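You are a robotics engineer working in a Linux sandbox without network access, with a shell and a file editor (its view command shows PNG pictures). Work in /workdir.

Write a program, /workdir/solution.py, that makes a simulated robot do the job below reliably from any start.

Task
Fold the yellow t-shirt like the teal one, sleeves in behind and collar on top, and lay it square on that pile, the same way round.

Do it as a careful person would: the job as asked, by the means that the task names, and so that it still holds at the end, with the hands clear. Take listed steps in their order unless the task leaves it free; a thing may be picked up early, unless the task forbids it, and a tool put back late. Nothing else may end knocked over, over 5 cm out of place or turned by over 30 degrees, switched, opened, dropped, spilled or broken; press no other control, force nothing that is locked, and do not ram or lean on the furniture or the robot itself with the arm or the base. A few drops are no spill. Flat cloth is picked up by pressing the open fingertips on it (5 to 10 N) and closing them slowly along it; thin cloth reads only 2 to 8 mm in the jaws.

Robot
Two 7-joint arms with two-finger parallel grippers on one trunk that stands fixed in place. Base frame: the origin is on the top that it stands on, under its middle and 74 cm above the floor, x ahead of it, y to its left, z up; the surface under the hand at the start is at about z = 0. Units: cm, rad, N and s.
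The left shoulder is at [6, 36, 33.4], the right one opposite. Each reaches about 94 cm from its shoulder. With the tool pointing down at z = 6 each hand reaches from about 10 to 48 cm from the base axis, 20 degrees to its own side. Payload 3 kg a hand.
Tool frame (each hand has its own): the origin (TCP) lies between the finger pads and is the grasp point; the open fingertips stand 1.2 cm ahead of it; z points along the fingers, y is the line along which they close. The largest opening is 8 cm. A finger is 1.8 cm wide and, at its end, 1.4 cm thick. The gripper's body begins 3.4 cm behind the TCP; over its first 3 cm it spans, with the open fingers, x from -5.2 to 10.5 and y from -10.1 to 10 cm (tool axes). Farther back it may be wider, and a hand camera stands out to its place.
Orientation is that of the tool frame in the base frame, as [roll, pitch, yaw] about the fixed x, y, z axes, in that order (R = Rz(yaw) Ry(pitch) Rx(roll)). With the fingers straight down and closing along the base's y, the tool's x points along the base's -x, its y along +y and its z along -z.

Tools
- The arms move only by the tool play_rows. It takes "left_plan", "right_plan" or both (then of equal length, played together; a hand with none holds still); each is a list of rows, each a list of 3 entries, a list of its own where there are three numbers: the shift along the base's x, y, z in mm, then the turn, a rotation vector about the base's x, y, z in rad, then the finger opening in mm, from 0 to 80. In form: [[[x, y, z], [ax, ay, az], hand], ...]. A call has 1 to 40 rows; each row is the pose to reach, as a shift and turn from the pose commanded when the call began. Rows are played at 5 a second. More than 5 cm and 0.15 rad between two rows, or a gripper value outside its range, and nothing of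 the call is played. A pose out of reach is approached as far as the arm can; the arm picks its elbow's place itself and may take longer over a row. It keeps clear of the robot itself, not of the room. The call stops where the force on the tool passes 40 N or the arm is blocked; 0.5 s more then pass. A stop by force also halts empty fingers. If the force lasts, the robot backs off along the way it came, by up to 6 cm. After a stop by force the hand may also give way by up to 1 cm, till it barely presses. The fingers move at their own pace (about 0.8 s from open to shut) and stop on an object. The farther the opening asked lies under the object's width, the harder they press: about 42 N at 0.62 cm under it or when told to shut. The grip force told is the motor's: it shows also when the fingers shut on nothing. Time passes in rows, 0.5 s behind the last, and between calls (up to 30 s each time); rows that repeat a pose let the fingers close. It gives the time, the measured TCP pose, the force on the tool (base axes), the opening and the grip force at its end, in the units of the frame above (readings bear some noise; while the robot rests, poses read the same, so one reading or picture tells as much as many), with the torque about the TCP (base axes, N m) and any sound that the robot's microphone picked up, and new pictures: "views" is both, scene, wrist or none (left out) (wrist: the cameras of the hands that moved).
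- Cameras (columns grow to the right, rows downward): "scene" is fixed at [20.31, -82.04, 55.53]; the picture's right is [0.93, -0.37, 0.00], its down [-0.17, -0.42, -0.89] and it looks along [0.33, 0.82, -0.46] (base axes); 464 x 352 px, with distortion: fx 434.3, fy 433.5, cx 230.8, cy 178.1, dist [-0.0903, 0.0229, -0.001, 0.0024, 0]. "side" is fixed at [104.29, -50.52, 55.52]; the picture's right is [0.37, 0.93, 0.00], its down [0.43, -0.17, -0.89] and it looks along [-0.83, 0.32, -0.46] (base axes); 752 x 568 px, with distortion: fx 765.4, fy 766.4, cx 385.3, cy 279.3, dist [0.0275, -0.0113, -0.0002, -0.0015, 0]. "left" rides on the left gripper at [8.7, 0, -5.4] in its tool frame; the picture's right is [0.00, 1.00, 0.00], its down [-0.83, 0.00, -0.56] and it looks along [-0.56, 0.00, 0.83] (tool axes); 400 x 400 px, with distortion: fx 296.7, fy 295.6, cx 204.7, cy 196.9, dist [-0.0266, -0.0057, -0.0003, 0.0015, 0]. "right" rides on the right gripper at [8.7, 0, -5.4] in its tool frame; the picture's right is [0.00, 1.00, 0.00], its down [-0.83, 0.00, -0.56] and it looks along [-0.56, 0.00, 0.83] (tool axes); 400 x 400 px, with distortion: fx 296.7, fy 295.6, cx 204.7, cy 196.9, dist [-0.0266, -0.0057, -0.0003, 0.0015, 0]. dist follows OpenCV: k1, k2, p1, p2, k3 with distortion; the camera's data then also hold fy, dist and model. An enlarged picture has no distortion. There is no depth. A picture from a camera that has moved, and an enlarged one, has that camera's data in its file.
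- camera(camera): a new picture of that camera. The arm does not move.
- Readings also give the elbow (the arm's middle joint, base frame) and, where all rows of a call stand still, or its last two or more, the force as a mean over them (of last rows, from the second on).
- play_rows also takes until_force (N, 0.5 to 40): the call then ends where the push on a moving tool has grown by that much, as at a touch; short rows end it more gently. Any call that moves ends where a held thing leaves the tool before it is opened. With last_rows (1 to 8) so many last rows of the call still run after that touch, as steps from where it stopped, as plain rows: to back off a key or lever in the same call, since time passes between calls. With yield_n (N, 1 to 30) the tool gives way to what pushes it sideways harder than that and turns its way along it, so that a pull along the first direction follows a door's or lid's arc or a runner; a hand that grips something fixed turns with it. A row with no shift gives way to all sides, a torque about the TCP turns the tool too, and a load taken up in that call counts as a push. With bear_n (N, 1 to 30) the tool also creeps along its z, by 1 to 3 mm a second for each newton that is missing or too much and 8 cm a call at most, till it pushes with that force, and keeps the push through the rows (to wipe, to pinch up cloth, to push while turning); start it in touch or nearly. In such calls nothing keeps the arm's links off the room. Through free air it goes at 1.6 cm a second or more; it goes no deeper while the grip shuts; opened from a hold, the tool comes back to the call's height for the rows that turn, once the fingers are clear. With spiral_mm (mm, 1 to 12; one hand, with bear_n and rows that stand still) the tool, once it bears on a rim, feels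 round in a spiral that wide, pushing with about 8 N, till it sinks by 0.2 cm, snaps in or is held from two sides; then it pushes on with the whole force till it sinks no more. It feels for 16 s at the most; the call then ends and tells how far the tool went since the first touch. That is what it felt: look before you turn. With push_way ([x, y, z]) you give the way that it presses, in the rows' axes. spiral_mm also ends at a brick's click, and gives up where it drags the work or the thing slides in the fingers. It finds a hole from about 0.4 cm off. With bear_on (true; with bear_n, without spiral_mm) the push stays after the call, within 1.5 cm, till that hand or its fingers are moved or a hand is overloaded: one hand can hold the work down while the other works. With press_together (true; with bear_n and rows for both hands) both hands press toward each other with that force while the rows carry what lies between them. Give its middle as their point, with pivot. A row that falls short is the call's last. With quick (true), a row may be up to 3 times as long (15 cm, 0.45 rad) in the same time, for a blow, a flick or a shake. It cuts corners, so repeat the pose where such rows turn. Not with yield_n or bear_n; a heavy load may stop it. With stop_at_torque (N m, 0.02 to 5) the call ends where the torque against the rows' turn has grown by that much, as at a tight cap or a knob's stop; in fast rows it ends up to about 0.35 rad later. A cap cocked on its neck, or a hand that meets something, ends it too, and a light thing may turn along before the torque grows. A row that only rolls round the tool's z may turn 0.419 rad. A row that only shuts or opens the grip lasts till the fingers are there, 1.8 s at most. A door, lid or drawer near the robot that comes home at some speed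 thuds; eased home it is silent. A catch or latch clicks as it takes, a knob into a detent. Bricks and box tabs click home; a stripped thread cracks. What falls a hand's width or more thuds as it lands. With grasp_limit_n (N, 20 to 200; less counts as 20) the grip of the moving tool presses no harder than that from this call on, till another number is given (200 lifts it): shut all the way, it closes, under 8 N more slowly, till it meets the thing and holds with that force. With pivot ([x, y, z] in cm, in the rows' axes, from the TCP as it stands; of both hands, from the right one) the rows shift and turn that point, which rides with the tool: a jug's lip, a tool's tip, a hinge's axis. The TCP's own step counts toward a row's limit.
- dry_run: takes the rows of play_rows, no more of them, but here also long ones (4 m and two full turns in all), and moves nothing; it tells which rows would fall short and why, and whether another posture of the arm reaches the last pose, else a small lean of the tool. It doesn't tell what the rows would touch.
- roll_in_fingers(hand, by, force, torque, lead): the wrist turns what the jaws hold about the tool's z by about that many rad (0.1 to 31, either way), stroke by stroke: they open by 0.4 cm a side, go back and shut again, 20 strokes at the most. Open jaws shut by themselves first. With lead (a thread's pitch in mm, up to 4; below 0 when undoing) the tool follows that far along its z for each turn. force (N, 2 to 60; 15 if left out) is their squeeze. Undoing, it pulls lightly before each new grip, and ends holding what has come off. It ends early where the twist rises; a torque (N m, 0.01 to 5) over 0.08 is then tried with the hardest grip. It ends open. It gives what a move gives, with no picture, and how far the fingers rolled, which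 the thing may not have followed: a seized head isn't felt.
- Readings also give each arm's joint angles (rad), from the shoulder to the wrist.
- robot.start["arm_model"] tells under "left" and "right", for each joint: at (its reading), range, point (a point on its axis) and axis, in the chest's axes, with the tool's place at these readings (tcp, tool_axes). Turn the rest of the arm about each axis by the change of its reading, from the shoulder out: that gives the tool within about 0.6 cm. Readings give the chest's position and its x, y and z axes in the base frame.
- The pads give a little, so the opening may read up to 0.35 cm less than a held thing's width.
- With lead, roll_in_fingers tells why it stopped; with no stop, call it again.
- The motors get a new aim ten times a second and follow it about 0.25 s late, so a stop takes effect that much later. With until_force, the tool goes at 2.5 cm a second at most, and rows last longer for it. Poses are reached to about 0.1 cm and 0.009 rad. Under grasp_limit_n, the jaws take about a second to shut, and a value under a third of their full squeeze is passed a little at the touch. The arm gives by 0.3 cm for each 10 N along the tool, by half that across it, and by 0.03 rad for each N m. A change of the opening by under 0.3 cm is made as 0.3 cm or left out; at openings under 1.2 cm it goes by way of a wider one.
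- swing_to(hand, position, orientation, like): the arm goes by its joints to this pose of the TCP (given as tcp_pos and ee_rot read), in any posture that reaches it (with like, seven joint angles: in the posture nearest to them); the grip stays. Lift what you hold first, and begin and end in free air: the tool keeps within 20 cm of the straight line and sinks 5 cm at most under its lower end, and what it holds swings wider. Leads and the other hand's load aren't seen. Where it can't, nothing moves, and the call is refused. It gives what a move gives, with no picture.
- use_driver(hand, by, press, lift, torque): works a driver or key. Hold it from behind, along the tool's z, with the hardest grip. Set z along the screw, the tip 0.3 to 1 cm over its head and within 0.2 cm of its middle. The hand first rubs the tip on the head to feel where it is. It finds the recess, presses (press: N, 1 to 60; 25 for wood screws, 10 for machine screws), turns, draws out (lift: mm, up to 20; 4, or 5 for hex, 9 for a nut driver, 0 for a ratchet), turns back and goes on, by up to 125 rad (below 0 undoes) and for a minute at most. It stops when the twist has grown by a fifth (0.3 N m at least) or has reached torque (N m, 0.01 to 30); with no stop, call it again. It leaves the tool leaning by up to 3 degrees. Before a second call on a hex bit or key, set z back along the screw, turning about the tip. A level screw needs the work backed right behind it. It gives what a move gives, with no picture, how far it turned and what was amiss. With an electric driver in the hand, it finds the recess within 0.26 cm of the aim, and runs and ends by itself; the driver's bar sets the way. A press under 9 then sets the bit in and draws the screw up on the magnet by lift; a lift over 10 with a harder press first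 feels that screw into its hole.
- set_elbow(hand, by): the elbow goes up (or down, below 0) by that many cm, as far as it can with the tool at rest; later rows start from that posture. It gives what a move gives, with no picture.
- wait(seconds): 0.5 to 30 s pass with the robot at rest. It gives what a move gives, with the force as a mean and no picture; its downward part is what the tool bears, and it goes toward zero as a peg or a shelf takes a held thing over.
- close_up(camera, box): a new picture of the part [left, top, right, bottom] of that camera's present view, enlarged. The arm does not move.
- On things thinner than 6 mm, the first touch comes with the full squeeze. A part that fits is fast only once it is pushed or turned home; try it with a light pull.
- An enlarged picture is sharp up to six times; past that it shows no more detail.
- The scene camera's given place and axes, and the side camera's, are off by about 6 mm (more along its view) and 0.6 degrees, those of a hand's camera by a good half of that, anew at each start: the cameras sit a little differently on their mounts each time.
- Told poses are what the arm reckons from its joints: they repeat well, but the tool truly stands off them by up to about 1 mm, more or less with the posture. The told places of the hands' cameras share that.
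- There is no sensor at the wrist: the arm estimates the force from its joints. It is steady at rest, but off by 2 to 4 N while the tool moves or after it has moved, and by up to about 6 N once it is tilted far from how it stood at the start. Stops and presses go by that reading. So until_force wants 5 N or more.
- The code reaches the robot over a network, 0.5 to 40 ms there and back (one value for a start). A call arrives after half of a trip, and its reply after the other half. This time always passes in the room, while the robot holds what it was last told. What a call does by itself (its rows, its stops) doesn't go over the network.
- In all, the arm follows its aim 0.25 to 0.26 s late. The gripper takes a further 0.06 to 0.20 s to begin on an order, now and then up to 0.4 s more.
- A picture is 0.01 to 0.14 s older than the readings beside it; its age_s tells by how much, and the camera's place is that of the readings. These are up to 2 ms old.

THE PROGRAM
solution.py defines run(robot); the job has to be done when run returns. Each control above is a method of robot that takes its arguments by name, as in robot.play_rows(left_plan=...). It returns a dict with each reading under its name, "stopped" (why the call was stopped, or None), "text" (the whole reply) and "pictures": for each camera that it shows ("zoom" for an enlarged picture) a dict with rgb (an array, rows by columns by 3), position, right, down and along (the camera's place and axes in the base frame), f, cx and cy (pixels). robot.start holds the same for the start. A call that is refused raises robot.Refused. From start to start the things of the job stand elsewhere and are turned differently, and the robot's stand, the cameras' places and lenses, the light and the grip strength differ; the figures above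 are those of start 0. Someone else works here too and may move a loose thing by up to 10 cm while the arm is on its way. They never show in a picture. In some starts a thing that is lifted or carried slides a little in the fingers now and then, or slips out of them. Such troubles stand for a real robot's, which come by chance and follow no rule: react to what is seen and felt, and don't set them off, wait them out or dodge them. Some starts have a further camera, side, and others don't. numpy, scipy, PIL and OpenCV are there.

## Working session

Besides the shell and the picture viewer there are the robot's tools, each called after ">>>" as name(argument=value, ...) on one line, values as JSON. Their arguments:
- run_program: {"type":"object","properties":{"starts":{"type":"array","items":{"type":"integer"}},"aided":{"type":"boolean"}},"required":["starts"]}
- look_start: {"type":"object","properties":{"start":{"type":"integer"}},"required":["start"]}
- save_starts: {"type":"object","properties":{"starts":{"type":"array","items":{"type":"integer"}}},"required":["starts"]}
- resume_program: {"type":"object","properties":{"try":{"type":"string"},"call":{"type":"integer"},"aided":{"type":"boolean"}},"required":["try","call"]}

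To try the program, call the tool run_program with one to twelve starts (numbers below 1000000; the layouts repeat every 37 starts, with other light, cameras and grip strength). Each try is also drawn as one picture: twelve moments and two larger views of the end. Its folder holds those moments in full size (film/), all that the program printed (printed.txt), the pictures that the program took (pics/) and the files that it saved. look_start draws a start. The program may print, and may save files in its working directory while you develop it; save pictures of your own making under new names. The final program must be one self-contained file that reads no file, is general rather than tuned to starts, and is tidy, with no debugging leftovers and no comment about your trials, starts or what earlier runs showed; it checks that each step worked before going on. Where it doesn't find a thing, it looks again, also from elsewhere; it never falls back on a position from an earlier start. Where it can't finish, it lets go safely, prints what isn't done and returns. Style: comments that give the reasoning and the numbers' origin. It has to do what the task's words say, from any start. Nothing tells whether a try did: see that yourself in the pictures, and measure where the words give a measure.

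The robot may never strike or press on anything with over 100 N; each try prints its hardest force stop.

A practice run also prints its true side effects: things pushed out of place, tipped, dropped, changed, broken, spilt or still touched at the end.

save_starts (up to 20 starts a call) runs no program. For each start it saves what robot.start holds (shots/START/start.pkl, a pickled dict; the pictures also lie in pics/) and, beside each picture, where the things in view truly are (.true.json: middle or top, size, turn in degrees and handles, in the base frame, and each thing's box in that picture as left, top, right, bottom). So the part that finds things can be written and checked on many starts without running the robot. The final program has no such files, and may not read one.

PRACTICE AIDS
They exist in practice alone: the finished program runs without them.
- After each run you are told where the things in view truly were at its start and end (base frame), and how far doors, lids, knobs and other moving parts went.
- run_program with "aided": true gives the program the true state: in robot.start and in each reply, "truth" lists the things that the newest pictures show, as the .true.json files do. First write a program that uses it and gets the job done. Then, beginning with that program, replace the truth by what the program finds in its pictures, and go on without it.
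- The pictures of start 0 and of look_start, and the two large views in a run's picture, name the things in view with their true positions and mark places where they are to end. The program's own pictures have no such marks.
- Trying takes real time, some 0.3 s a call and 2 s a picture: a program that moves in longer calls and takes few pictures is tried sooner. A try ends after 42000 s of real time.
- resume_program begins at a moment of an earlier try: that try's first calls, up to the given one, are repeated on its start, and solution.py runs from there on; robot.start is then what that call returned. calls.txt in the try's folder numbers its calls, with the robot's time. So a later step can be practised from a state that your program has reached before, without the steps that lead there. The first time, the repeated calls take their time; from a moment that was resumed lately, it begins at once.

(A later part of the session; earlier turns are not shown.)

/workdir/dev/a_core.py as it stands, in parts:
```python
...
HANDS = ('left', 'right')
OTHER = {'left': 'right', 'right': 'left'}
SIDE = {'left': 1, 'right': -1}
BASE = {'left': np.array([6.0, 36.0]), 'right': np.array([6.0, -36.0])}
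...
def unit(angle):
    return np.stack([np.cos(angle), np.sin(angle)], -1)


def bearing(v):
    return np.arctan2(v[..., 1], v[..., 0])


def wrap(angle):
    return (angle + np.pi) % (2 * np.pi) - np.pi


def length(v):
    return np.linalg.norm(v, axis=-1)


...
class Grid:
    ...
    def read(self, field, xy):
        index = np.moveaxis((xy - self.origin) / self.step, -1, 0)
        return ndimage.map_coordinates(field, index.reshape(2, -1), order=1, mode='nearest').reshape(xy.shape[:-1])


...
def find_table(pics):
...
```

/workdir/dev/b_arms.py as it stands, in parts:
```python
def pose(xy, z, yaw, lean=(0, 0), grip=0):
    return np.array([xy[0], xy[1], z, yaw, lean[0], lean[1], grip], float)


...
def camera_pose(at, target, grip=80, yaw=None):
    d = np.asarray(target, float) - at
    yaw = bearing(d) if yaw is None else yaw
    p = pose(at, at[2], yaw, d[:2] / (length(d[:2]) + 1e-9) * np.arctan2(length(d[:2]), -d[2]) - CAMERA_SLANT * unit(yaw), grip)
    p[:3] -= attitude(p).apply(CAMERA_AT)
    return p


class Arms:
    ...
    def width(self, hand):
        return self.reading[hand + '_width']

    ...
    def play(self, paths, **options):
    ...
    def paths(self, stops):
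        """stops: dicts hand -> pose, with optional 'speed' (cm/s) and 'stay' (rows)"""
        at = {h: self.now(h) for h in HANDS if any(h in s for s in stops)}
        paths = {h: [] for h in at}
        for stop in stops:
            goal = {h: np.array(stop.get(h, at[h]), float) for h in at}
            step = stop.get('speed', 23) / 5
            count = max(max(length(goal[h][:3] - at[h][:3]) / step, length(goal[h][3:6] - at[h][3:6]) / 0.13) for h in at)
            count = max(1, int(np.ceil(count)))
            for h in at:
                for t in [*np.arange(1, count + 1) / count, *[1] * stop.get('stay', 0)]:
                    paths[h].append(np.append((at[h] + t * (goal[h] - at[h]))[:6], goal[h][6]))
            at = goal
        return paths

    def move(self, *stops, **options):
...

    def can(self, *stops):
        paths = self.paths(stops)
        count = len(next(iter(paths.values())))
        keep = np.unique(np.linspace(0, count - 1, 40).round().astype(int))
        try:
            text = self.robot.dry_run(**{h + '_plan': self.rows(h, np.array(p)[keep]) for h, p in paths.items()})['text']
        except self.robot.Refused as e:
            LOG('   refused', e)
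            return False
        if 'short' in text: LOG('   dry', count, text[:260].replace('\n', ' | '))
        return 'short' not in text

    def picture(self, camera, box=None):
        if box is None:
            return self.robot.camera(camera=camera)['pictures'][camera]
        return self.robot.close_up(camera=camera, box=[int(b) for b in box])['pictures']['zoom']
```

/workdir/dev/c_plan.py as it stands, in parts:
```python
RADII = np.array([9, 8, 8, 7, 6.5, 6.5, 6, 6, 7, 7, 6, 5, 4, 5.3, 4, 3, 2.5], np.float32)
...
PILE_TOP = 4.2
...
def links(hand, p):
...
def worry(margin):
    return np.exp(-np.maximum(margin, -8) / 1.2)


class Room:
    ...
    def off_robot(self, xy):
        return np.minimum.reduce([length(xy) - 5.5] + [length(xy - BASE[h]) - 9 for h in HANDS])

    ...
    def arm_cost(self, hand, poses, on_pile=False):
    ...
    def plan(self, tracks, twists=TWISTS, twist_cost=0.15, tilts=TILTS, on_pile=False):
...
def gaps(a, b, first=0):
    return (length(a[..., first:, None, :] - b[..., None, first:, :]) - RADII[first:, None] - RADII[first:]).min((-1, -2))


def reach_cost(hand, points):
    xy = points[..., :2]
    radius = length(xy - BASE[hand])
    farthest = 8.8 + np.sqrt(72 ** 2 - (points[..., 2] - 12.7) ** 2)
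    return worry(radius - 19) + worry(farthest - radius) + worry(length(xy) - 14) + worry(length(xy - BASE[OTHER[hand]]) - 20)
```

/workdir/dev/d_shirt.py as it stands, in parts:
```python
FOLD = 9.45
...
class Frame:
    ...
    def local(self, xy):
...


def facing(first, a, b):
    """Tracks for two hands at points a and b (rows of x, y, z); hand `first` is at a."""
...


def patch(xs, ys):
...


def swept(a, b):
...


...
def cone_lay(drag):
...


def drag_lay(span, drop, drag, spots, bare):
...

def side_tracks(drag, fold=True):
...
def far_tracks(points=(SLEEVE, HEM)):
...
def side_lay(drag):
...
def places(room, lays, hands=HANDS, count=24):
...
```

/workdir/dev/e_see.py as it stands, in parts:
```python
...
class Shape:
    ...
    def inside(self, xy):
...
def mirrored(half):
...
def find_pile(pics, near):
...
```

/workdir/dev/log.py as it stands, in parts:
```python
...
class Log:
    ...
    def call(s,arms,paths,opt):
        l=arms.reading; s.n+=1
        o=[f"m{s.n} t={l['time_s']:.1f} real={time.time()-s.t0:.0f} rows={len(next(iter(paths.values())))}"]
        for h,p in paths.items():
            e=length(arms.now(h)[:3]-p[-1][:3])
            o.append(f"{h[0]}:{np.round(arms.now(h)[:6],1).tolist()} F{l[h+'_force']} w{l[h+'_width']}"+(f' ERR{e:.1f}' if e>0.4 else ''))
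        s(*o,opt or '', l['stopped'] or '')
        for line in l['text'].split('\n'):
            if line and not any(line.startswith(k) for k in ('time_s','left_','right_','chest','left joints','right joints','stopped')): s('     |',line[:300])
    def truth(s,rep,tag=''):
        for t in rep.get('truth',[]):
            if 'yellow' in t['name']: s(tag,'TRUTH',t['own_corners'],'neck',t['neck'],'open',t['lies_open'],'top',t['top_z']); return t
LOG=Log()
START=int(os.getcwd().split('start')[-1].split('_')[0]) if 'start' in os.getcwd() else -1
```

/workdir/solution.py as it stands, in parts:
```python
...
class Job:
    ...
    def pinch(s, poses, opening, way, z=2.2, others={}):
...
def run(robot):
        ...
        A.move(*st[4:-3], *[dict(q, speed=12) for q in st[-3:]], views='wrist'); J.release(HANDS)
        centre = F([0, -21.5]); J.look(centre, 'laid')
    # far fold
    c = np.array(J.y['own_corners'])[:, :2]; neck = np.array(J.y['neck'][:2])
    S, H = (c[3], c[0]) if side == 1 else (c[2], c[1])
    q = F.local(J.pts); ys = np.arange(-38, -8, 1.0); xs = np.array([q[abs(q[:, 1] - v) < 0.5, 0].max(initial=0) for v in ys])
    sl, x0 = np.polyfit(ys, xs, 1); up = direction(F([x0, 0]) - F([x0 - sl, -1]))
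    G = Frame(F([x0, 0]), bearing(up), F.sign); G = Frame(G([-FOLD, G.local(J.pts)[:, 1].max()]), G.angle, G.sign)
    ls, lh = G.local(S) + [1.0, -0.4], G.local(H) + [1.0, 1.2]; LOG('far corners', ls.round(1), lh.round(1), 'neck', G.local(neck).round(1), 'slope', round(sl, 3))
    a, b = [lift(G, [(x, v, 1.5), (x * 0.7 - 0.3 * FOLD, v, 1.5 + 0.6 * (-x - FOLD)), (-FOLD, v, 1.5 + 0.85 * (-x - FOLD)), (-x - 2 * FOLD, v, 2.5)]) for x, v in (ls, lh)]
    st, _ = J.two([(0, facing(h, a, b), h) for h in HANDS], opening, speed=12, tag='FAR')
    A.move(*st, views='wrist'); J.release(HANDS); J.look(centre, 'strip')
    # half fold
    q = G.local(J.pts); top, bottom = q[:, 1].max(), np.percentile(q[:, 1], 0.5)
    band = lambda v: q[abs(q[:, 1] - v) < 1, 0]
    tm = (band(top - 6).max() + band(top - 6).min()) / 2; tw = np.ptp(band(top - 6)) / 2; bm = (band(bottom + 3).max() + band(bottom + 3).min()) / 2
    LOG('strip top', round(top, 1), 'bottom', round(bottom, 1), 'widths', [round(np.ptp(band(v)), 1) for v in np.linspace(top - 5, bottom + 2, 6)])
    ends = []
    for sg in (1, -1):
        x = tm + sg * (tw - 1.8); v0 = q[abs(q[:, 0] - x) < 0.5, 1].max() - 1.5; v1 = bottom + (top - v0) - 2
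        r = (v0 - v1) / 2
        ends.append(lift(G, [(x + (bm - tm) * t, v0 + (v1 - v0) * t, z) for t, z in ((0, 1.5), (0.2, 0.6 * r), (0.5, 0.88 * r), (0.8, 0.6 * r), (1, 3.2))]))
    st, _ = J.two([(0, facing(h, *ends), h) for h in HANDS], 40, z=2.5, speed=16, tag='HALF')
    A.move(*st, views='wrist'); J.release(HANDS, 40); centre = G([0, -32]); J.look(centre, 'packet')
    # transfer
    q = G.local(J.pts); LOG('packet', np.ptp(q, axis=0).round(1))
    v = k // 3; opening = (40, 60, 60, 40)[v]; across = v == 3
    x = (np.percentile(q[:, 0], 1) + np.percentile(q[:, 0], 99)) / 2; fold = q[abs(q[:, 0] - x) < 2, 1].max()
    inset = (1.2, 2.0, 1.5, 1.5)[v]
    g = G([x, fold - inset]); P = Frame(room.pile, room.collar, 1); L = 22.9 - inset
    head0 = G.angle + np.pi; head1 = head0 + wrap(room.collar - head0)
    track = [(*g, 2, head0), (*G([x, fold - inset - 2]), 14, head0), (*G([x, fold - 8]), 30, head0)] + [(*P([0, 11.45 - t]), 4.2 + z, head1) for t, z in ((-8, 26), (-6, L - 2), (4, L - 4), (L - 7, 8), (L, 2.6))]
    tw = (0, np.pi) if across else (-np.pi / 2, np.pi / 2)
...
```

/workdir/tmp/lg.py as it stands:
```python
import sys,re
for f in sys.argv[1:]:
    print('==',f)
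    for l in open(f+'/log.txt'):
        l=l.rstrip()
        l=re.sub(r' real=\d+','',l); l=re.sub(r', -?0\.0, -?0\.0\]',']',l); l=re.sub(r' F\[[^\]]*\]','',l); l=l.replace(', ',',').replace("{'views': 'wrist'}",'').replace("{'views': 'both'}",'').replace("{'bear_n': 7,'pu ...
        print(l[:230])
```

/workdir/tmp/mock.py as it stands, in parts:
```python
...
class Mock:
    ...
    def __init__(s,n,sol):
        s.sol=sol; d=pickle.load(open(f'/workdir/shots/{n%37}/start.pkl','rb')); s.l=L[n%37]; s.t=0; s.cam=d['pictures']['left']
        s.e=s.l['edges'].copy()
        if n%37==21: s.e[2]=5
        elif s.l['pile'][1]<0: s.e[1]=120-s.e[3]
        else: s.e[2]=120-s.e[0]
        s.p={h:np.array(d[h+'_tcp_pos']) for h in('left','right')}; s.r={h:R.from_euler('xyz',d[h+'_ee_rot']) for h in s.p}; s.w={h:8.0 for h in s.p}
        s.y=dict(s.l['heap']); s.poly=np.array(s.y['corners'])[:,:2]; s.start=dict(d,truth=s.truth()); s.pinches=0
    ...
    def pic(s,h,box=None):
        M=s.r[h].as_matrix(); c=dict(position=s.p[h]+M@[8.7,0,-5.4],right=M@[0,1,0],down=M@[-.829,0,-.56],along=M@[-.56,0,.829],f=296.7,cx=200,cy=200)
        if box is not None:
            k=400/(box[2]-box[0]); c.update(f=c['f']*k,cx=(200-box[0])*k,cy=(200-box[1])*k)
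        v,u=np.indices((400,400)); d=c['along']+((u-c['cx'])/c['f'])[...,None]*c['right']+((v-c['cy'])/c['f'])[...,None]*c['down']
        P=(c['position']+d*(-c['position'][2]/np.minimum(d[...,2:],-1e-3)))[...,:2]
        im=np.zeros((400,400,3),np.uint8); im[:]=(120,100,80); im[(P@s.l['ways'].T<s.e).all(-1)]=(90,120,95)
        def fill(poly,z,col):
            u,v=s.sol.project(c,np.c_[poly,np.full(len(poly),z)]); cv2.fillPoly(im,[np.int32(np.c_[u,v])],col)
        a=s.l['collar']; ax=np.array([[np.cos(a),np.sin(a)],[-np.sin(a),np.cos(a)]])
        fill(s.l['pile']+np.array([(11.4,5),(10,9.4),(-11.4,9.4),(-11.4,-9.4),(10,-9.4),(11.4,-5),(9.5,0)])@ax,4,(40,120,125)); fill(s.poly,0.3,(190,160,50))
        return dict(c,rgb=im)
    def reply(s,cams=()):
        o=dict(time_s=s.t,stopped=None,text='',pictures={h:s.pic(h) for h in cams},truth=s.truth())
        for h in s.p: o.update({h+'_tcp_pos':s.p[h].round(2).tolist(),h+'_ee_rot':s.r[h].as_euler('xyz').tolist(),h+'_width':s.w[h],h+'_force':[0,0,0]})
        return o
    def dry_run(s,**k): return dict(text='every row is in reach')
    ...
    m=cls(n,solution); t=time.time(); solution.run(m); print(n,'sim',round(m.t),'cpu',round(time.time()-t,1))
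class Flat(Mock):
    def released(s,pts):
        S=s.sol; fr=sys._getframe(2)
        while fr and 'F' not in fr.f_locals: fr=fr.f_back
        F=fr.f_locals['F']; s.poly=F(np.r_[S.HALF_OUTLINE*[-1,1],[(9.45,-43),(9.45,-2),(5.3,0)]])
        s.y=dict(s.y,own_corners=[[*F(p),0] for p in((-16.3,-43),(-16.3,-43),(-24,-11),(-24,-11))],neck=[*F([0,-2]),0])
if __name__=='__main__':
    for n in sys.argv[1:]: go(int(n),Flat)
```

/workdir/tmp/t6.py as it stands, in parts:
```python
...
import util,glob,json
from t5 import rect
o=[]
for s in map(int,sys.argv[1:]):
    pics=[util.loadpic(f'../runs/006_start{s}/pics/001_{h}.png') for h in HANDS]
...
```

View /workdir/tmp/a.png

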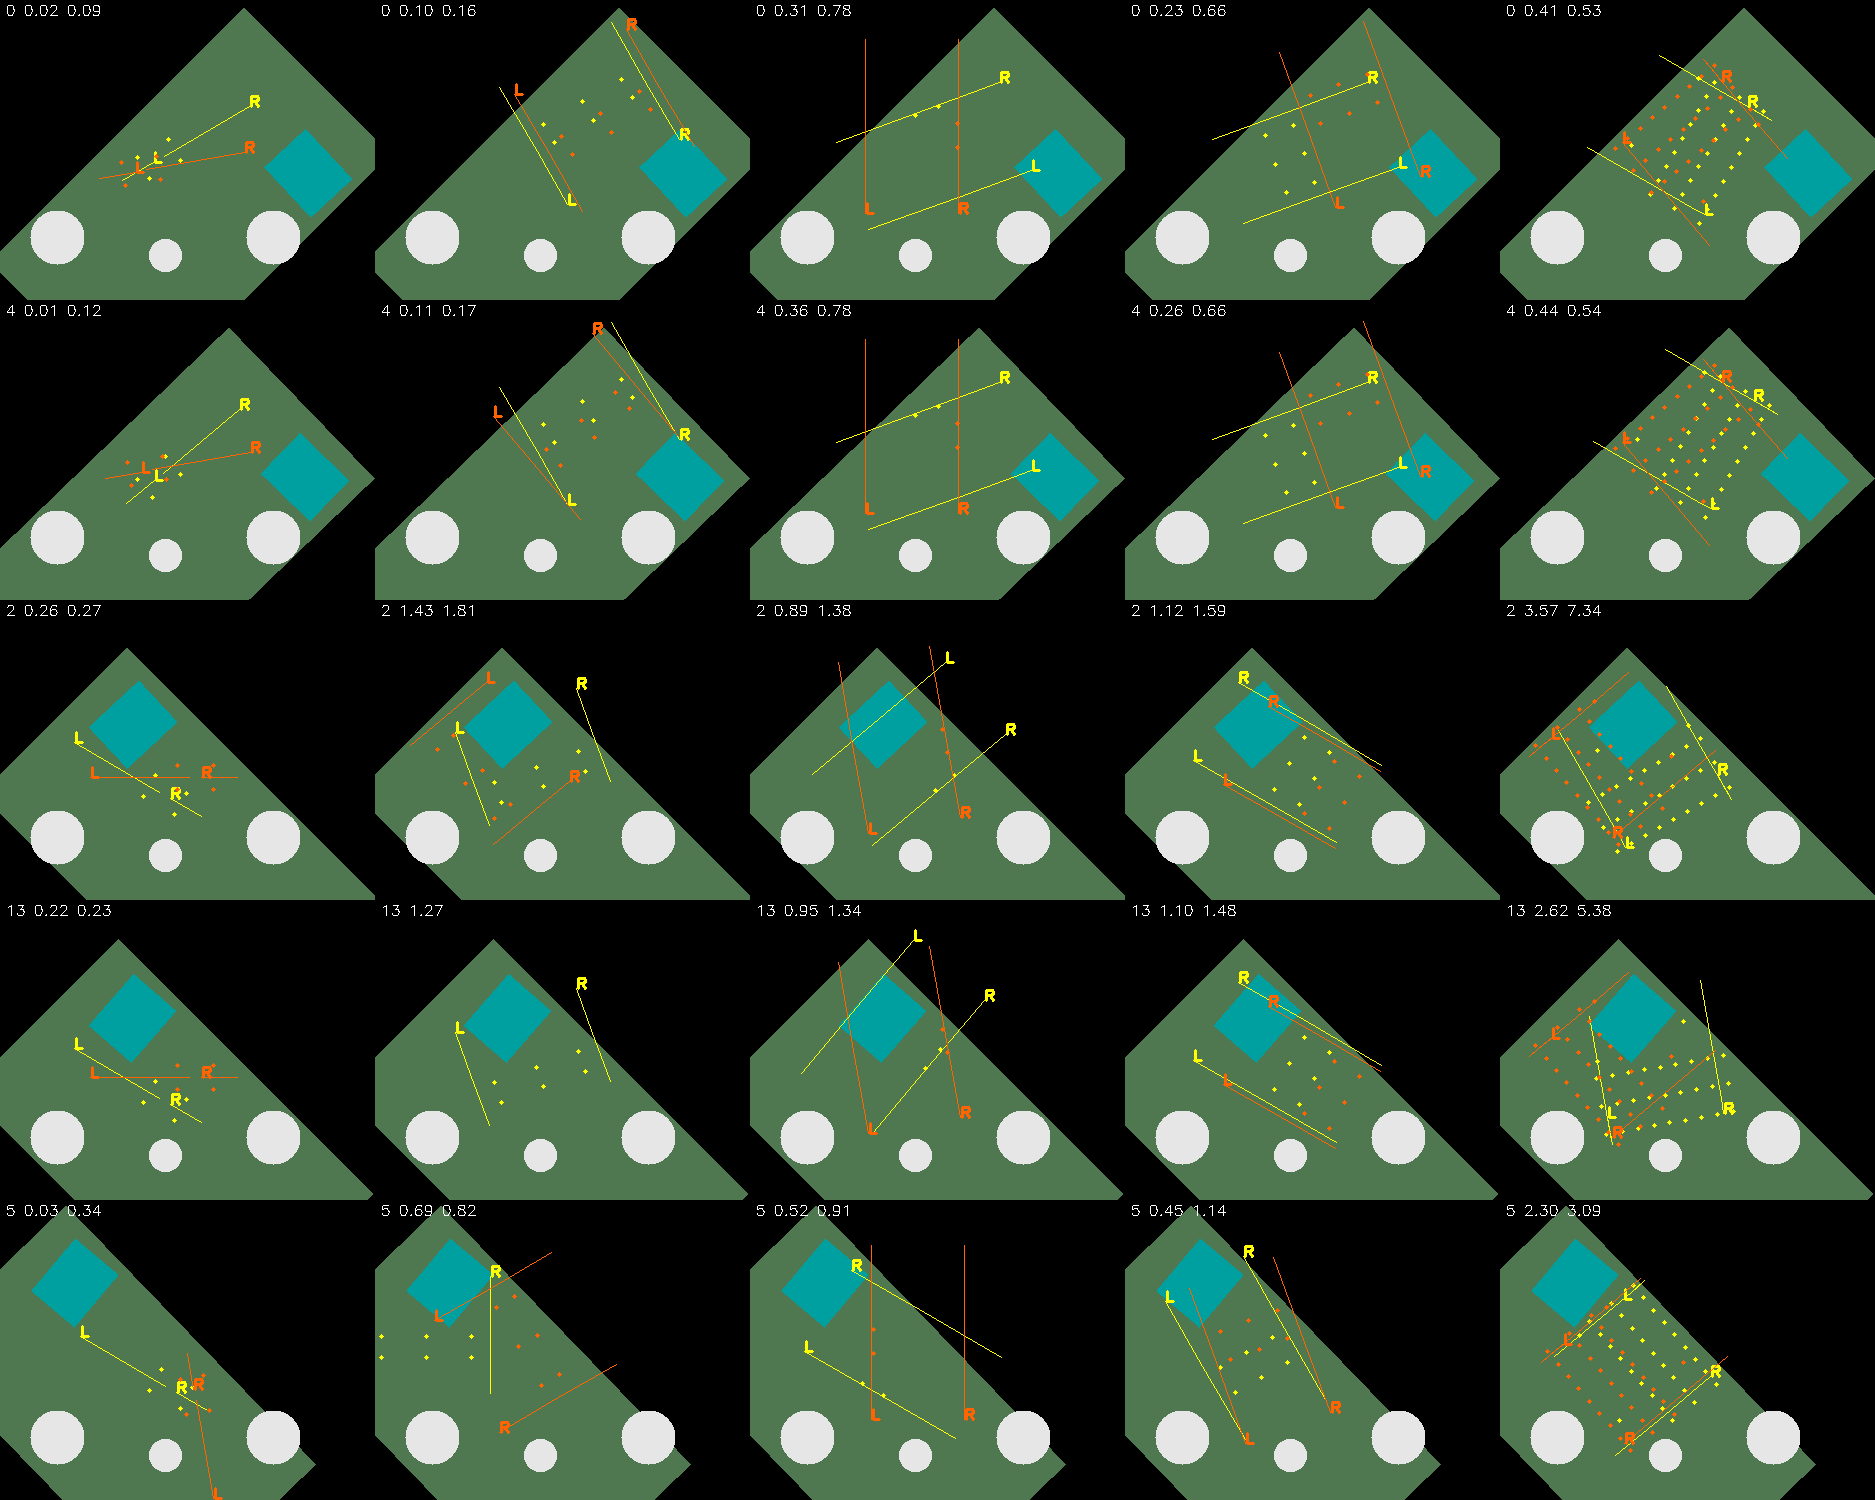

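```bash
cd /workdir; cat > dev/f_moves.py <<'E'


class Setback(Exception):
    pass


def changed(p, z=None, grip=None):
    p = np.array(p, float)
    if z is not None:
        p[2] = z
    if grip is not None:
        p[6] = grip
    return p


def swing(start, goal, base, t):
    """A pose between two, round the arm's own base."""
    p = start + t * (goal - start)
    a, b = start[:2] - base, goal[:2] - base
    p[:2] = base + (length(a) + t * (length(b) - length(a))) * unit(bearing(a) + t * wrap(bearing(b) - bearing(a)))
    p[6] = goal[6]
    return p


def carried(hand, a0, b0, a, b):
    """Tracks from the grips a0, b0 up and over to the lay a, b; the hands keep their distance and never cross."""
    t = np.array([0, 0.33, 0.67])[:, None]
    d0, d1 = (SIDE[hand] * (p - q)[:2] for p, q in ((a0, b0), (a[0], b[0])))
    turn0, turn1 = (np.pi / 2 + wrap(bearing(d) - np.pi / 2) for d in (d0, d1))
    half = SIDE[hand] * (length(d0) + t * (length(d1) - length(d0))) / 2 * unit(turn0 + t[:, 0] * (turn1 - turn0))
    middle = ((a0 + b0) * (1 - t) + (a[0] + b[0]) * t)[:, :2] / 2
    z = [23, 0.9 * a[0, 2], a[0, 2]]
    return np.vstack([a0, np.c_[middle + half, z], a]), np.vstack([b0, np.c_[middle - half, z], b])


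PARK = {h: pose((32, 48 * SIDE[h]), 42, -SIDE[h] * 0.8, grip=80) for h in HANDS}


class Worker:
    def __init__(self, robot):
        self.arms = Arms(robot)
        self.holding = set()
        self.room = None

    def routes(self, goal):
        now = {h: self.arms.now(h) for h in goal}
        free = [h for h in goal if h not in self.holding]
        up = {h: changed(p, max(p[2], 14)) if h in free else p for h, p in now.items()}

        def leg(a, b):
            return [{h: swing(a[h], b[h], BASE[h], t) for h in a} for t in (0.34, 0.67, 1)]

        first = [up] if any(now[h][2] < 13 for h in free) else []
        yield first + leg(up, goal)
        for radius, out, z in ((40, 0.15, 28), (36, 0.45, 38), (55, 0, 45)):
            via = {h: swing(up[h], goal[h], BASE[h], 0.5) for h in goal}
            for h in free:
                via[h][:2] = BASE[h] + radius * unit(bearing(via[h][:2] - BASE[h]) + SIDE[h] * out)
                via[h][2], via[h][4:6] = z, 0
            yield first + leg(up, via) + leg(via, goal)
        if len(free) == 2:
            for h in free:
                via = dict(up, **{h: goal[h]})
                yield first + leg(up, via) + leg(via, goal)

    def clear(self, stops):
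        paths = self.arms.paths(stops)
        spheres = [links(h, np.array(paths.get(h, [self.arms.now(h)])))[0] for h in HANDS]
        gap = gaps(*spheres, first=11).min()
        if gap < 0.3: LOG('   hands meet', round(gap, 1))
        return gap > 0.3

    def route(self, goal, then=()):
        for way in self.routes(goal):
            if self.clear([*way, *then]):
                short = self.arms.falls_short([*way, *then])
                if short is None:
                    return way
                if short > len(way) + 1:
                    break
        return None

    def move(self, *stops, **options):
        if not self.arms.move(*stops, **options):
            raise Setback(self.arms.reading['stopped'] or 'an arm fell short')

    def go(self, goals, **options):
        for goal in goals:
            way = self.route(goal)
            if way:
                return self.move(*way, **options)
        raise Setback('no way to look from')

    def views(self, hand, target, height, other):
        radial = bearing(target - BASE[hand]) - SIDE[hand] * 0.785
        offsets = np.vstack([[0, 0], *(r * unit(np.arange(6) * np.pi / 3) for r in (11, 22))])
        eyes = np.array([(*(target + o), height) for o in offsets for _ in range(5)])
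        poses = np.array([camera_pose(eye, [*target, 0], yaw=radial + 0.9 * (k % 5 - 2)) for k, eye in enumerate(eyes)])
        spheres, cost = self.room.arm_cost(hand, poses)
        theirs = links(OTHER[hand], other)[0]
        seen = np.c_[target + np.vstack([[0, 0], 13 * unit(np.arange(6) * np.pi / 3)]), np.zeros(7)]
        sight = np.linspace(eyes[:, None], seen, 8).transpose(1, 0, 2, 3).reshape(len(eyes), -1, 1, 3)
        cost += worry(gaps(spheres, theirs) - 2) + 0.5 * worry((length(sight - theirs) - RADII).min((1, 2)) / 2)
        now = self.arms.now(hand)
        cost += 0.012 * length(eyes[:, :2] - target) + 0.003 * length(poses[:, :3] - now[:3]) + 0.05 * abs(poses[:, 3] - now[3])
        return poses[np.argsort(cost)[:6]]

    def watch(self, hand, target, height=46, tag=''):
        self.go([{hand: p} for p in self.views(hand, target, height, self.arms.now(OTHER[hand]))], views='wrist')
        self.truth = LOG.truth(self.arms.reading, 'WATCH ' + tag)
        return [self.arms.reading['pictures'][hand]]

    def look(self, target, tag=''):
        goals = [{h: camera_pose(np.array([target[0] * 0.5 + ahead, target[1] * 0.6 + apart * SIDE[h], 56]), [*target, 0]) for h in HANDS}
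                 for ahead, apart in ((15, 27), (22, 30), (18, 36))]
        self.go(goals, views='wrist')
        self.truth = LOG.truth(self.arms.reading, 'LOOK ' + tag)
        return Shape([self.arms.reading['pictures'][h] for h in HANDS], target)

    def take(self, options, hands, opening=30, z=1.7, tag='', **planning):
        """options: (cost, tracks, info). The tracks' first row is where `hands` pinch. Gives the other rows as stops."""
        rated = [(cost + extra, poses, info) for cost, tracks, info in options for extra, poses in [self.room.plan(tracks, **planning)]]
        return self.take_planned(rated, hands, opening, z, tag)

    def take_planned(self, rated, hands, opening, z, tag=''):
        for cost, poses, info in sorted(rated, key=lambda r: r[0])[:14]:
            stops = [{h: p[k] for h, p in poses.items()} for k in range(len(poses['left']))]
            above = {h: changed(p, 12, opening) if h in hands else p for h, p in stops[0].items()}
            way = self.route(above, stops)
            LOG(tag, 'cost', round(cost, 2), 'ok' if way else 'NO')
            if way:
                break
        else:
            raise Setback('no arm path for the next step')
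        low = {h: changed(stops[0][h], z, opening) for h in hands}
        self.move(*way, {h: changed(p, z + 3) for h, p in low.items()}, dict(low, speed=6))
        self.arms.play({h: [p] * 2 + [changed(p, grip=0)] * 2 for h, p in low.items()}, bear_n=7, push_way=[0, 0, -1])
        self.holding |= set(hands)
        if min(self.arms.width(h) for h in hands) < 0.1:
            raise Setback('a pinch caught nothing')
        return stops[1:], info

    def release(self, hands, opening=35):
        now = {h: self.arms.now(h) for h in hands}
        self.arms.move({h: changed(p, grip=opening) for h, p in now.items()}, {h: changed(p, max(p[2] + 4, 13.5), opening) for h, p in now.items()})
        self.holding -= set(hands)
E
python3 - <<'E'
s=open('/workdir/dev/b_arms.py').read()
a=s.index("    def can("); b=s.index("    def picture(")
s=s[:a]+'''    def falls_short(self, stops):
        """None if all is in reach, else the number of the first stop that is not."""
        paths = self.paths(stops)
        count = len(next(iter(paths.values())))
        keep = np.unique(np.r_[np.array(self.ends) - 1, np.linspace(0, count - 1, max(2, 40 - len(stops))).round().astype(int)])
        try:
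            text = self.robot.dry_run(**{h + '_plan': self.rows(h, np.array(p)[keep]) for h, p in paths.items()})['text']
        except self.robot.Refused as e:
            LOG('   refused', e)
            return 0
        rows = [int(n) for n in re.findall(r'fall short: row (\\d+)', text)]
        if 'short' not in text:
            return None
        first = int(np.searchsorted(self.ends, keep[min(rows, default=1) - 1], side='right'))
        LOG('   dry stop', first, 'of', len(stops), {h[0]: np.round(p[keep[min(rows, default=1) - 1]][:6], 1).tolist() for h, p in paths.items()}, re.sub(r'row [\\d,]+ |would |the ', '', text[:330]).replace('\\n', ' | '))
        return first

'''+s[b:]
s=s.replace("""        paths = {h: [] for h in at}
""","""        paths, self.ends = {h: [] for h in at}, []
""").replace("""            at = goal
""","""            at = goal
            self.ends.append(len(paths[h]))
""")
open('/workdir/dev/b_arms.py','w').write(s)
s=open('/workdir/dev/a_core.py').read()
if 'import re' not in s: s='import re\n\n'+s
open('/workdir/dev/a_core.py','w').write(s)
s=open('/workdir/dev/log.py').read()
s=s.replace("""+(f' ERR{e:.1f}' if e>0.4 else ''))""","""+(f' ERR{e:.1f}' if e>0.6 else '')+f" e{length(links(h,arms.now(h))[0][5]-l[h+'_elbow']):.0f}")""")
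s=s.replace("""    def truth(s,rep,tag=''):
""","""    def truth(s,rep,tag=''):
        s(tag,'PICS',sorted(f[:3] for f in os.listdir('pics'))[-1] if os.path.isdir('pics') else '')
""")
open('/workdir/dev/log.py','w').write(s)
E
cat > dev/x5.py <<'E'


DRAGS = (6, 12, 18)


def at_speed(stops, speed):
    return [dict(stop, speed=speed) for stop in stops]


class Job(Worker):
    def survey(s):
        s.move({h: camera_pose(np.array([33, 24 * SIDE[h], 72]), [40, 24 * SIDE[h], 0]) for h in HANDS}, views='wrist')
        pics = [s.arms.reading['pictures'][h] for h in HANDS]
        s.truth = LOG.truth(s.arms.reading, 'SURVEY')
        ways, edges = find_table(pics)
        pile = min((r for h, p in zip(HANDS, pics) for r in [find_pile([p], (35, 28 * SIDE[h]))] if r), key=lambda r: r[1])[0]
        s.room = Room(ways, edges, pile.origin, pile.angle)
        LOG('room', edges, pile.origin.round(1), round(np.degrees(pile.angle)))
        s.berths = places(s.room, [side_lay(d) for d in (3, 8, 12)], count=60)
        return max((Shape(pics, (35, y)) for y in (-20, 25)), key=lambda sh: sh.area)

    def lay_options(s, hand, a0, b0, found):
        out = []
        for _, cost, frame, h, lay, _ in found:
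            p, q = (a0, b0) if h == hand else (b0, a0)
            a, b = carried(h, p, q, frame(lay.a), frame(lay.b))
            out.append((cost + 0.3 * worry(s.room.off_robot(swept(a[1:5], b[1:5])).min()) + 0.003 * length(a[4] - a[1]), facing(h, a, b), (frame, h, lay)))
        return out

    def cone(s, spot=None, heading=None, holder=None):
        found = places(s.room, [cone_lay(0)], [holder] if holder else HANDS, 16)
        if not holder:
            holder = min(HANDS, key=lambda h: s.room.plan({h: [(*spot, 1.5, heading)], OTHER[h]: [PARK[OTHER[h]]]})[0] + reach_cost(h, np.array([*spot, 30])))
            found = places(s.room, [cone_lay(0)], [holder], 16)
        options = []
        for _, cost, frame, h, lay, _ in found:
            a = frame(lay.a); head = frame.angle + np.pi
            radial = lambda xy: bearing(xy - BASE[h]) - SIDE[h] * 0.785
            h0 = radial(spot) + wrap(heading - radial(spot)); h1 = radial(a[0, :2]) + wrap(head - radial(a[0, :2]))
            mid = (a[0, :2] + spot) / 2
            track = [(*spot, 1.5, h0), (*(spot + 4 * unit(heading)), 24, h0), (*mid, 50, (h0 + h1) / 2), (*a[0, :2], 54, h1), (*a[0], h1), (*a[1], h1)]
            options.append((cost, {h: track, OTHER[h]: [PARK[OTHER[h]]]}, frame))
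        stops, frame = s.take(options, [holder], 28, 1.8, tag='CONE', twists=(0, -0.5, 0.5, -1, 1, np.pi))
        s.move(*stops)
        LOG('cone', frame.origin.round(), round(np.degrees(frame.angle)))
        return holder, frame

    def open_out(s, heap, variant):
        lobes = heap.lobes(); y = s.truth
        want = [y['neck'], y['own_corners'][3], y['own_corners'][2]][variant][:2]
        LOG('lobes', [(round(f, 1), p.round(1).tolist()) for f, p, a in lobes])
        _, spot, heading = min(lobes, key=lambda l: length(l[1] - want))
        holder, frame = s.cone(spot, heading)
        hems = set()
        for cycle in range(5):
            free = OTHER[holder]; b0 = s.arms.now(holder)[:3]
            if cycle == 0:
                shape = Shape(s.watch(free, frame([0, 6]), 40, 'cone'), frame([0, 6]))
                ok = (shape.depth > 1.0) & (length(shape.grid.xy - frame([0, 4])) < 20)
                pts = shape.grid.xy[ok]; spot = pts[length(pts - b0[:2]).argmax()]
            else:
                shape = Shape(s.watch(free, frame([0, -24]), 46, 'corners'), frame([0, -24]))
                corners = [(f, p, u) for f, p, u in shape.corners() if -50 < frame.local(p)[1] < -12]
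                LOG('corners', [(round(f, 2), p.round(1).tolist(), frame.local(p).round().tolist()) for f, p, u in corners])
                corners = [c for c in corners if c[0] < 0.75 and s.room.free(c[1]) > 0]
                if not corners: raise Setback('no corner')
                pair = len(corners) > 1 and 28 < length(corners[0][1] - corners[1][1]) < 35 and not hems
                if pair:
                    corners = sorted(corners[:2], key=lambda c: -frame.local(c[1])[0])
                    spot = corners[0][1] + 1.8 * corners[0][2]
                    s.take([(0, facing(free, [(*spot, 1.5)], [b0]), None)], [free], tag='CORNER')
                    hems.add(free); s.release([holder]); holder, free = free, holder; b0 = s.arms.now(holder)[:3]
                    corners = corners[1:]
                spot = corners[0][1] + 1.8 * corners[0][2]; hems.add(free)
            a0 = np.append(spot, 1.5); chord = length(a0 - b0)
            if len(hems) == 2:
                lays = [drag_lay(30, 42, d, [('a', -FOLD, -35)], patch((-10, 0, 10), (-38, -28))) for d in DRAGS]; nxt = HANDS
            elif hems:
                lays = [drag_lay(min(chord, 45), 45, d, [('a', -14, -27), ('a', 0, -21)], patch((-14, 0), (-29, -21))) for d in DRAGS]; nxt = [OTHER[next(iter(hems))]]
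            else:
                lays = [drag_lay(min(chord, 45), 33, d, [('a', 15, -26), ('b', -15, -26), ('a', 0, -21)], patch((-15, 0, 15), (-27, -20))) for d in DRAGS]; nxt = [free]
            stops, (frame, free, lay) = s.take(s.lay_options(free, a0, b0, places(s.room, lays, nxt)), [free], tag='LAY')
            LOG('lay', 'hems', hems, 'chord', round(chord, 1), frame.origin.round(), round(np.degrees(frame.angle)), frame.sign, 'drag', 18 - lay.cost / 0.06)
            s.move(*stops[:4], views='both'); LOG.truth(s.arms.reading, 'HANG')
            s.move(*at_speed(stops[4:], 18))
            s.release([free]); holder = OTHER[free]
            if len(hems) == 2: return holder, frame
        raise Setback('no hem')

    def shoulder_spot(s, shape, G):
        ys = np.arange(5, -12, -0.1); inside = shape.inside(G(np.c_[0 * ys + FOLD, ys])) > 0
        return G([FOLD, ys[inside.argmax()] - 1.3, 1.5])

    def side_lays(s, holder, lay):
        free = OTHER[holder]
        shape = Shape(s.watch(free, lay([0, -31]), 46, 'top'), lay([0, -31]))
        G = Frame(np.array(s.truth['neck'][:2]) - 2 * lay.axes[1], lay.angle + np.pi, lay.sign)
        a0, b0, hands, takers = s.shoulder_spot(shape, G), s.arms.now(holder)[:3], [free], [free]
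        for count in range(3):
            up = len(shape.red) > 60
            LOG('face up', up, len(shape.red), 'F', G.local(a0[:2]).round(1), 'chord', length(a0 - b0).round(1))
            options = []
            for _, cost, F, h, l, _ in s.berths:
                if h not in hands: continue
                more = (F.sign == G.sign) + (not up)
                a, b = side_tracks(12 - l.cost / 0.06, not more)
                a[:, 1] -= 0.8 if count == 0 else np.clip(38.9 - length(a0 - b0), 0, 2)
                a, b = carried(h, a0, b0, F(a), F(b))
                options.append((cost + 1.0 * more + 0.3 * worry(s.room.off_robot(swept(a[1:5], b[1:5])).min()), facing(h, a, b), (F, more)))
            stops, (F, more) = s.take(sorted(options, key=lambda o: o[0])[:30], takers, 30, tag='SIDE', twist_cost=0.3)
            LOG('berth', F([0, -21.5]).round(), round(np.degrees(F.angle)), F.sign, 'more', more, 'origin', F.origin.round(1))
            s.move(*stops[:4], views='both'); LOG.truth(s.arms.reading, 'HANG')
            s.move(*at_speed(stops[4:6], 18), *at_speed(stops[6:], 10), views='wrist'); s.release(HANDS)
            shape = s.look(F([0, -21.5]), 'side')
            c = np.array(s.truth['own_corners'])[:, :2]; neck = np.array(s.truth['neck'][:2])
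            far = F.local(c[:2])[:, 0].argmin(); H, S = c[far], c[3 - far]
            if not more: return shape, F, neck, S, H
            G = Frame(neck, bearing(neck - H) - F.sign * np.arctan2(15.8, 40.5) * -1, -F.sign); G = Frame(G([0, 2]), G.angle, G.sign)
            corner = min(shape.corners(), key=lambda k: length(k[1] - H)); LOG('G', round(np.degrees(G.angle)), 'corner', corner[0], corner[1] - H)
            a0, b0, hands, takers = s.shoulder_spot(shape, G), np.append(corner[1] + 1.8 * corner[2] if length(corner[1] - H) < 3 else H, 1.5), HANDS, HANDS
        raise Setback('never face down')

    def far_fold(s, shape, F, neck, S, H):
        q = F.local(shape.points); ys = np.arange(-38, -8, 1.0); xs = np.array([q[abs(q[:, 1] - v) < 0.5, 0].max(initial=0) for v in ys])
        sl, x0 = np.polyfit(ys, xs, 1)
        G = Frame(neck, bearing(F([x0, 0]) - F([x0 - sl, -1])), F.sign); G = Frame(G([0, 2]), G.angle, G.sign)
        ls, lh = G.local(S) + [0.3, -0.3], G.local(H) + [0.7, 0.7]
        LOG('far corners', ls.round(1), lh.round(1), 'near edge', G.local(F([x0, 0])).round(1), 'slope', round(sl, 3))
        a, b = (G(t) for t in far_tracks([ls * [-1, 1], lh * [-1, 1]]))
        stops, _ = s.take([(0, facing(h, a, b), h) for h in HANDS], HANDS, 28, tag='FAR')
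        s.move(*at_speed(stops, 12), views='wrist'); s.release(HANDS)
        return s.look(G([0, -21.5]), 'strip'), G

    def half_fold(s, shape, G):
        q = G.local(shape.points); top, bottom = q[:, 1].max(), np.percentile(q[:, 1], 0.5)
        band = lambda v: q[abs(q[:, 1] - v) < 1, 0]
        tm = (band(top - 6).max() + band(top - 6).min()) / 2; tw = np.ptp(band(top - 6)) / 2; bm = (band(bottom + 3).max() + band(bottom + 3).min()) / 2
        LOG('strip top', round(top, 1), 'bottom', round(bottom, 1), 'widths', [round(np.ptp(band(v)), 1) for v in np.linspace(top - 5, bottom + 2, 6)])
        ends = []
        for sg in (1, -1):
            x = tm + sg * max(tw - 1.8, 7.2); v0 = q[abs(q[:, 0] - x) < 0.5, 1].max() - 1.5; v1 = bottom + (top - v0) - 1.5
            r = (v0 - v1) / 2
            ends.append(G([(x + (bm - tm) * t, v0 + (v1 - v0) * t, z) for t, z in ((0, 1.5), (0.2, 0.6 * r), (0.5, 0.88 * r), (0.8, 0.6 * r), (1, 3.6))]))
        stops, _ = s.take([(0, facing(h, *ends), h) for h in HANDS], HANDS, 36, 2.2, tag='HALF')
        s.move(*at_speed(stops, 16), views='wrist'); s.release(HANDS, 36)
        return s.look(G([0, -32]), 'packet')

    def transfer(s, shape, G, variant):
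        q = G.local(shape.points); LOG('packet', np.ptp(q, axis=0).round(1))
        opening, inset, drag = ((40, 1.3, 6), (60, 2.2, 6), (50, 1.5, 12))[variant]
        x = (np.percentile(q[:, 0], 1) + np.percentile(q[:, 0], 99)) / 2; fold = q[abs(q[:, 0] - x) < 2, 1].max()
        P = Frame(s.room.pile, s.room.collar); L = 22.3 - inset
        head0 = G.angle + np.pi; rated = []
        lift = np.array([G([x, fold - inset, 2]), G([x, fold - inset - 3, 13]), G([x, fold - 12, 29])])
        lay = P([(0, 11.2 - t, PILE_TOP + z) for t, z in ((-drag, L + 1), (4 - drag / 2, L - 6), (L - 7, 8), (L, 2.8))])
        for turn in wrap(s.room.collar - head0) + np.array([0, 2 * np.pi, -2 * np.pi]):
            if abs(turn) > 5.5: continue
            way = [np.append(lift[-1] + t * (lay[0] + [0, 0, 3] - lift[-1]), head0 + t * turn) for t in (0.33, 0.67, 1)]
            track = np.vstack([np.c_[lift, [head0] * 3], way, np.c_[lay, [head0 + turn] * 4]])
            for h in HANDS:
                for tilt in (0, 0.3, -0.3, 0.55, -0.55):
                    for twist in (np.pi / 2, -np.pi / 2):
                        cost, poses = s.room.plan({h: track, OTHER[h]: [PARK[OTHER[h]]]}, [twist], 0, [tilt], True)
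                        rated.append((cost + abs(tilt) + 0.05 * abs(turn), poses, (h, round(turn, 1), tilt, round(twist, 1))))
        hand = min(rated, key=lambda r: r[0])[2][0]
        stops, info = s.take_planned([r for r in rated if r[2][0] == hand], [hand], opening, 2.8, 'TRANSFER'); LOG('transfer', info, 'variant', opening, inset, drag)
        s.move(*at_speed(stops[:2], 15), views='both')
        s.move(*at_speed(stops[2:5], 18), views='both')
        s.move(*at_speed(stops[5:], 12), views='both'); s.release([hand], opening)
        s.watch(hand, s.room.pile, 42, 'END')
        s.arms.picture('scene')


def run(robot):
    k = STARTS.index(START)
    job = Job(robot)
    try:
        heap = job.survey()
        holder, lay = job.open_out(heap, k % 3)
        state = job.side_lays(holder, lay)
        strip, G = job.far_fold(*state)
        packet = job.half_fold(strip, G)
        job.transfer(packet, G, (k // 3) % 3)
    except Exception as e:
        import traceback
        LOG('FAILED', traceback.format_exc()[-700:] if not isinstance(e, Setback) else e)


STARTS = [0, 31, 4, 7, 9, 11, 12, 14, 2, 21, 5, 13]
E
cat > build.sh <<'E'
#!/bin/sh
cd /workdir; cat dev/a_core.py dev/log.py dev/b_arms.py dev/c_plan.py dev/d_shirt.py dev/e_see.py dev/f_moves.py dev/$1.py > solution.py
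E
chmod +x build.sh; ./build.sh x5
python3 - <<'E'
s=open('/workdir/tmp/mock.py').read()
a=s.index("class Flat(Mock)")
s=s[:a]+'''class Flat(Mock):
    """puts a plausible outline on the table after each release"""
    def reply(s,cams=()):
        fr=sys._getframe(1); names={}
        while fr: names.setdefault(fr.f_code.co_name,fr.f_locals); fr=fr.f_back
        S=s.sol; full=S.mirrored(S.HALF_OUTLINE)
        if cams and ('watch' in names or 'look' in names):
            tag=(names.get('watch') or names['look'])['tag']
            if tag=='cone': s.poly=names['open_out']['frame']([(-5,0),(5,2),(4,30),(-4,30)])
            if tag=='corners':
                f=names['open_out']['frame']; s.n=getattr(s,'n',0)+1
                s.poly=f([(-16,-27),(16,-27),(16,0),(-16,0)]) if s.two else f([(0,-22),(20,0),(-20,0)]) if s.n==1 else f([(-14,-27),(10,-27),(18,-16),(16,0),(-14,0)])
            if tag=='top':
                f=names['side_lays']['lay']; F=S.Frame(f([0,-37]),f.angle+np.pi); s.poly=F(full); s.y=dict(s.y,neck=[*F([0,-2]),0]); s.red=F([(-2,-12),(2,-12),(2,-16),(-2,-16)]) if s.up else None
            if tag=='side':
                F=names['side_lays']['F']; s.poly=F(np.r_[S.HALF_OUTLINE*[-1,1],[(9.45,-43),(9.45,-2),(5.3,0)]]); s.red=F([(-2,-12),(2,-12),(2,-16),(-2,-16)]) if names['side_lays']['more']==1 else None
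                s.y=dict(s.y,own_corners=[[*F(p),0] for p in((-15.8,-42.5),(3,-43),(-5,-11),(-23,-11))],neck=[*F([0,-2]),0])
            if tag=='strip': s.poly=names['far_fold']['G']([(-9.4,0),(9.4,0),(9.4,-43),(-9.4,-43)])
            if tag=='packet': s.poly=names['half_fold']['G']([(-9.4,-22),(9.4,-22),(9.4,-44),(-9.4,-44)])
        return super().reply(cams)
if __name__=='__main__':
    for n in sys.argv[1:]:
        Flat.two=int(n)%2==0; Flat.up=int(n)%3>0; go(int(n),Flat)
'''
s=s.replace("fill(s.poly,0.3,(190,160,50))","fill(s.poly,0.3,(190,160,50))\n        if getattr(s,'red',None) is not None: fill(s.red,0.3,(200,40,30))")
s=s.replace("h+'_force':[0,0,0]}","h+'_force':[0,0,0],h+'_elbow':[0,0,0]}")
s=s.replace("np.array([(11.4,5),(10,9.4),(-11.4,9.4),(-11.4,-9.4),(10,-9.4),(11.4,-5),(9.5,0)])","s.sol.mirrored(s.sol.PILE_OUTLINE)[:,::-1]")
open('/workdir/tmp/mock.py','w').write(s)
E
python3 tmp/mock.py 4 & python3 tmp/mock.py 9; wait; for s in 4 9; do python3 tmp/lg.py tmp/mock/x_start$s | grep -v "^m\|PICS\|TRUTH"; done
```

```text
4 sim 140 cpu 48.4
9 sim 176 cpu 54.5
== tmp/mock/x_start4
room [40. 49. 30. 68.] [ 26.  -46.7] 46
lobes [((5.5),[27.2,-19.0]),((5.4),[47.2,-12.8]),((5.1),[44.2,-24.2]),((4.2),[31.0,-11.8]),((3.5),[35.5,-21.5]),((3.5),[37.5,-12.2])]
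CONE cost 0.01 ok
cone [25.  4.] 310
LAY cost 0.2 ok
lay hems set() chord 41.2 [ 28. -25.] 220 1 drag 18.0
corners [((0.18),[58.8,-20.0],[-16.0,-27.0]),((0.19),[38.4,4.3],[16.0,-27.0])]
CORNER cost 0.01 ok
LAY cost 0.33 ok
lay hems {'right','left'} chord 29.2 [ 43. -31.] 290 1 drag 18.0
face up True 257 F [ 9.4 -3.2] chord 35.5
SIDE cost 0.42 ok
berth [ 34. -14.] 150 -1 more 0 origin [15.4 -3.3]
far corners [-22.7 -11.2] [-15.2 -41.8] near edge [ 9.3 -0. ] slope -0.003
FAR cost 0.0 ok
strip top 0.0 bottom -42.7 widths [(18.8),(18.9),(18.9),(18.9),(18.9),(18.9)]
HALF cost 0.26 ok
packet [18.9 22.2]
TRANSFER cost 0.97 ok
transfer ('right',(1.3),0.3,1.6) variant 40 1.3 6
FAILED ^^
  File "/workdir/tmp/mock.py",line 35,in camera
    def camera(s,camera): return s.reply([camera])
                                 ~~~~~~~^^^^^^^^^^
  File "/workdir/tmp/mock.py",line 78,in reply
    return super().reply(cams)
           ~~~~~~~~~~~~~^^^^^^
  File "/workdir/tmp/mock.py",line 31,in reply
    o=dict(time_s=s.t,stopped=None,text='',pictures={h:s.pic(h) for h in cams},truth=s.truth())
                                                       ~~~~~^^^
  File "/workdir/tmp/mock.py",line 18,in pic
    M=s.r[h].as_matrix(); c=dict(position=s.p[h]+M@[8.7,0,-5.4],right=M@[0,1,0],down=M@[-.829,0,-.56],along=M@[-.56,0,.829],f=296.7,cx=200,cy=200)
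      ~~~^^^
KeyError: 'scene'

== tmp/mock/x_start9
room [39. 42. 30. 76.] [ 32.3 -51.1] 44
lobes [((5.5),[54.0,-30.0]),((5.4),[52.8,-17.8]),((5.1),[36.0,-30.0]),((4.1),[37.0,-22.2]),((3.5),[42.8,-20.5]),((3.5),[44.2,-30.0])]
CONE cost 0.09 ok
cone [27.  2.] 310
LAY cost 0.21 ok
lay hems set() chord 41.2 [ 28. -25.] 220 1 drag 18.0
corners [((0.22),[44.7,-11.1],[0.0,-22.0])]
LAY cost 0.7 ok
lay hems {'left'} chord 30.3 [ 63. -21.] 340 1 drag 18.0
corners [((0.19),[42.6,1.2],[-14.0,-27.0])]
LAY cost 0.61 ok
lay hems {'left','right'} chord 27.5 [ 61. -29.] 330 -1 drag 18.0
face up False 0 F [ 9.4 -3.1] chord 35.6
SIDE cost 1.75 ok
berth [36. -2.] 140 1 more 1 origin [19.5 11.8]
G 140 corner 0.22793594318496932 [-0.01621169 -0.55666877]
face up True 288 F [ 9.4 -3.2] chord 38.8
SIDE cost 0.76 ok
berth [36. -2.] 140 1 more 0 origin [19.5 11.8]
far corners [-22.7 -11.3] [-15.1 -41.8] near edge [ 9.4 -0. ] slope -0.001
FAR cost 0.08 ok
strip top 0.1 bottom -42.7 widths [(18.8),(18.8),(18.8),(18.8),(18.8),(18.8)]
HALF cost 0.16 ok
packet [18.9 22.1]
TRANSFER cost 0.32 ok
transfer ('right',(1.5),0,1.6) variant 60 2.2 6
FAILED ^^
  File "/workdir/tmp/mock.py",line 35,in camera
    def camera(s,camera): return s.reply([camera])
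                                 ~~~~~~~^^^^^^^^^^
  File "/workdir/tmp/mock.py",line 78,in reply
    return super().reply(cams)
           ~~~~~~~~~~~~~^^^^^^
  File "/workdir/tmp/mock.py",line 31,in reply
    o=dict(time_s=s.t,stopped=None,text='',pictures={h:s.pic(h) for h in cams},truth=s.truth())
                                                       ~~~~~^^^
  File "/workdir/tmp/mock.py",line 18,in pic
    M=s.r[h].as_matrix(); c=dict(position=s.p[h]+M@[8.7,0,-5.4],right=M@[0,1,0],down=M@[-.829,0,-.56],along=M@[-.56,0,.829],f=296.7,cx=200,cy=200)
      ~~~^^^
KeyError: 'scene'
```

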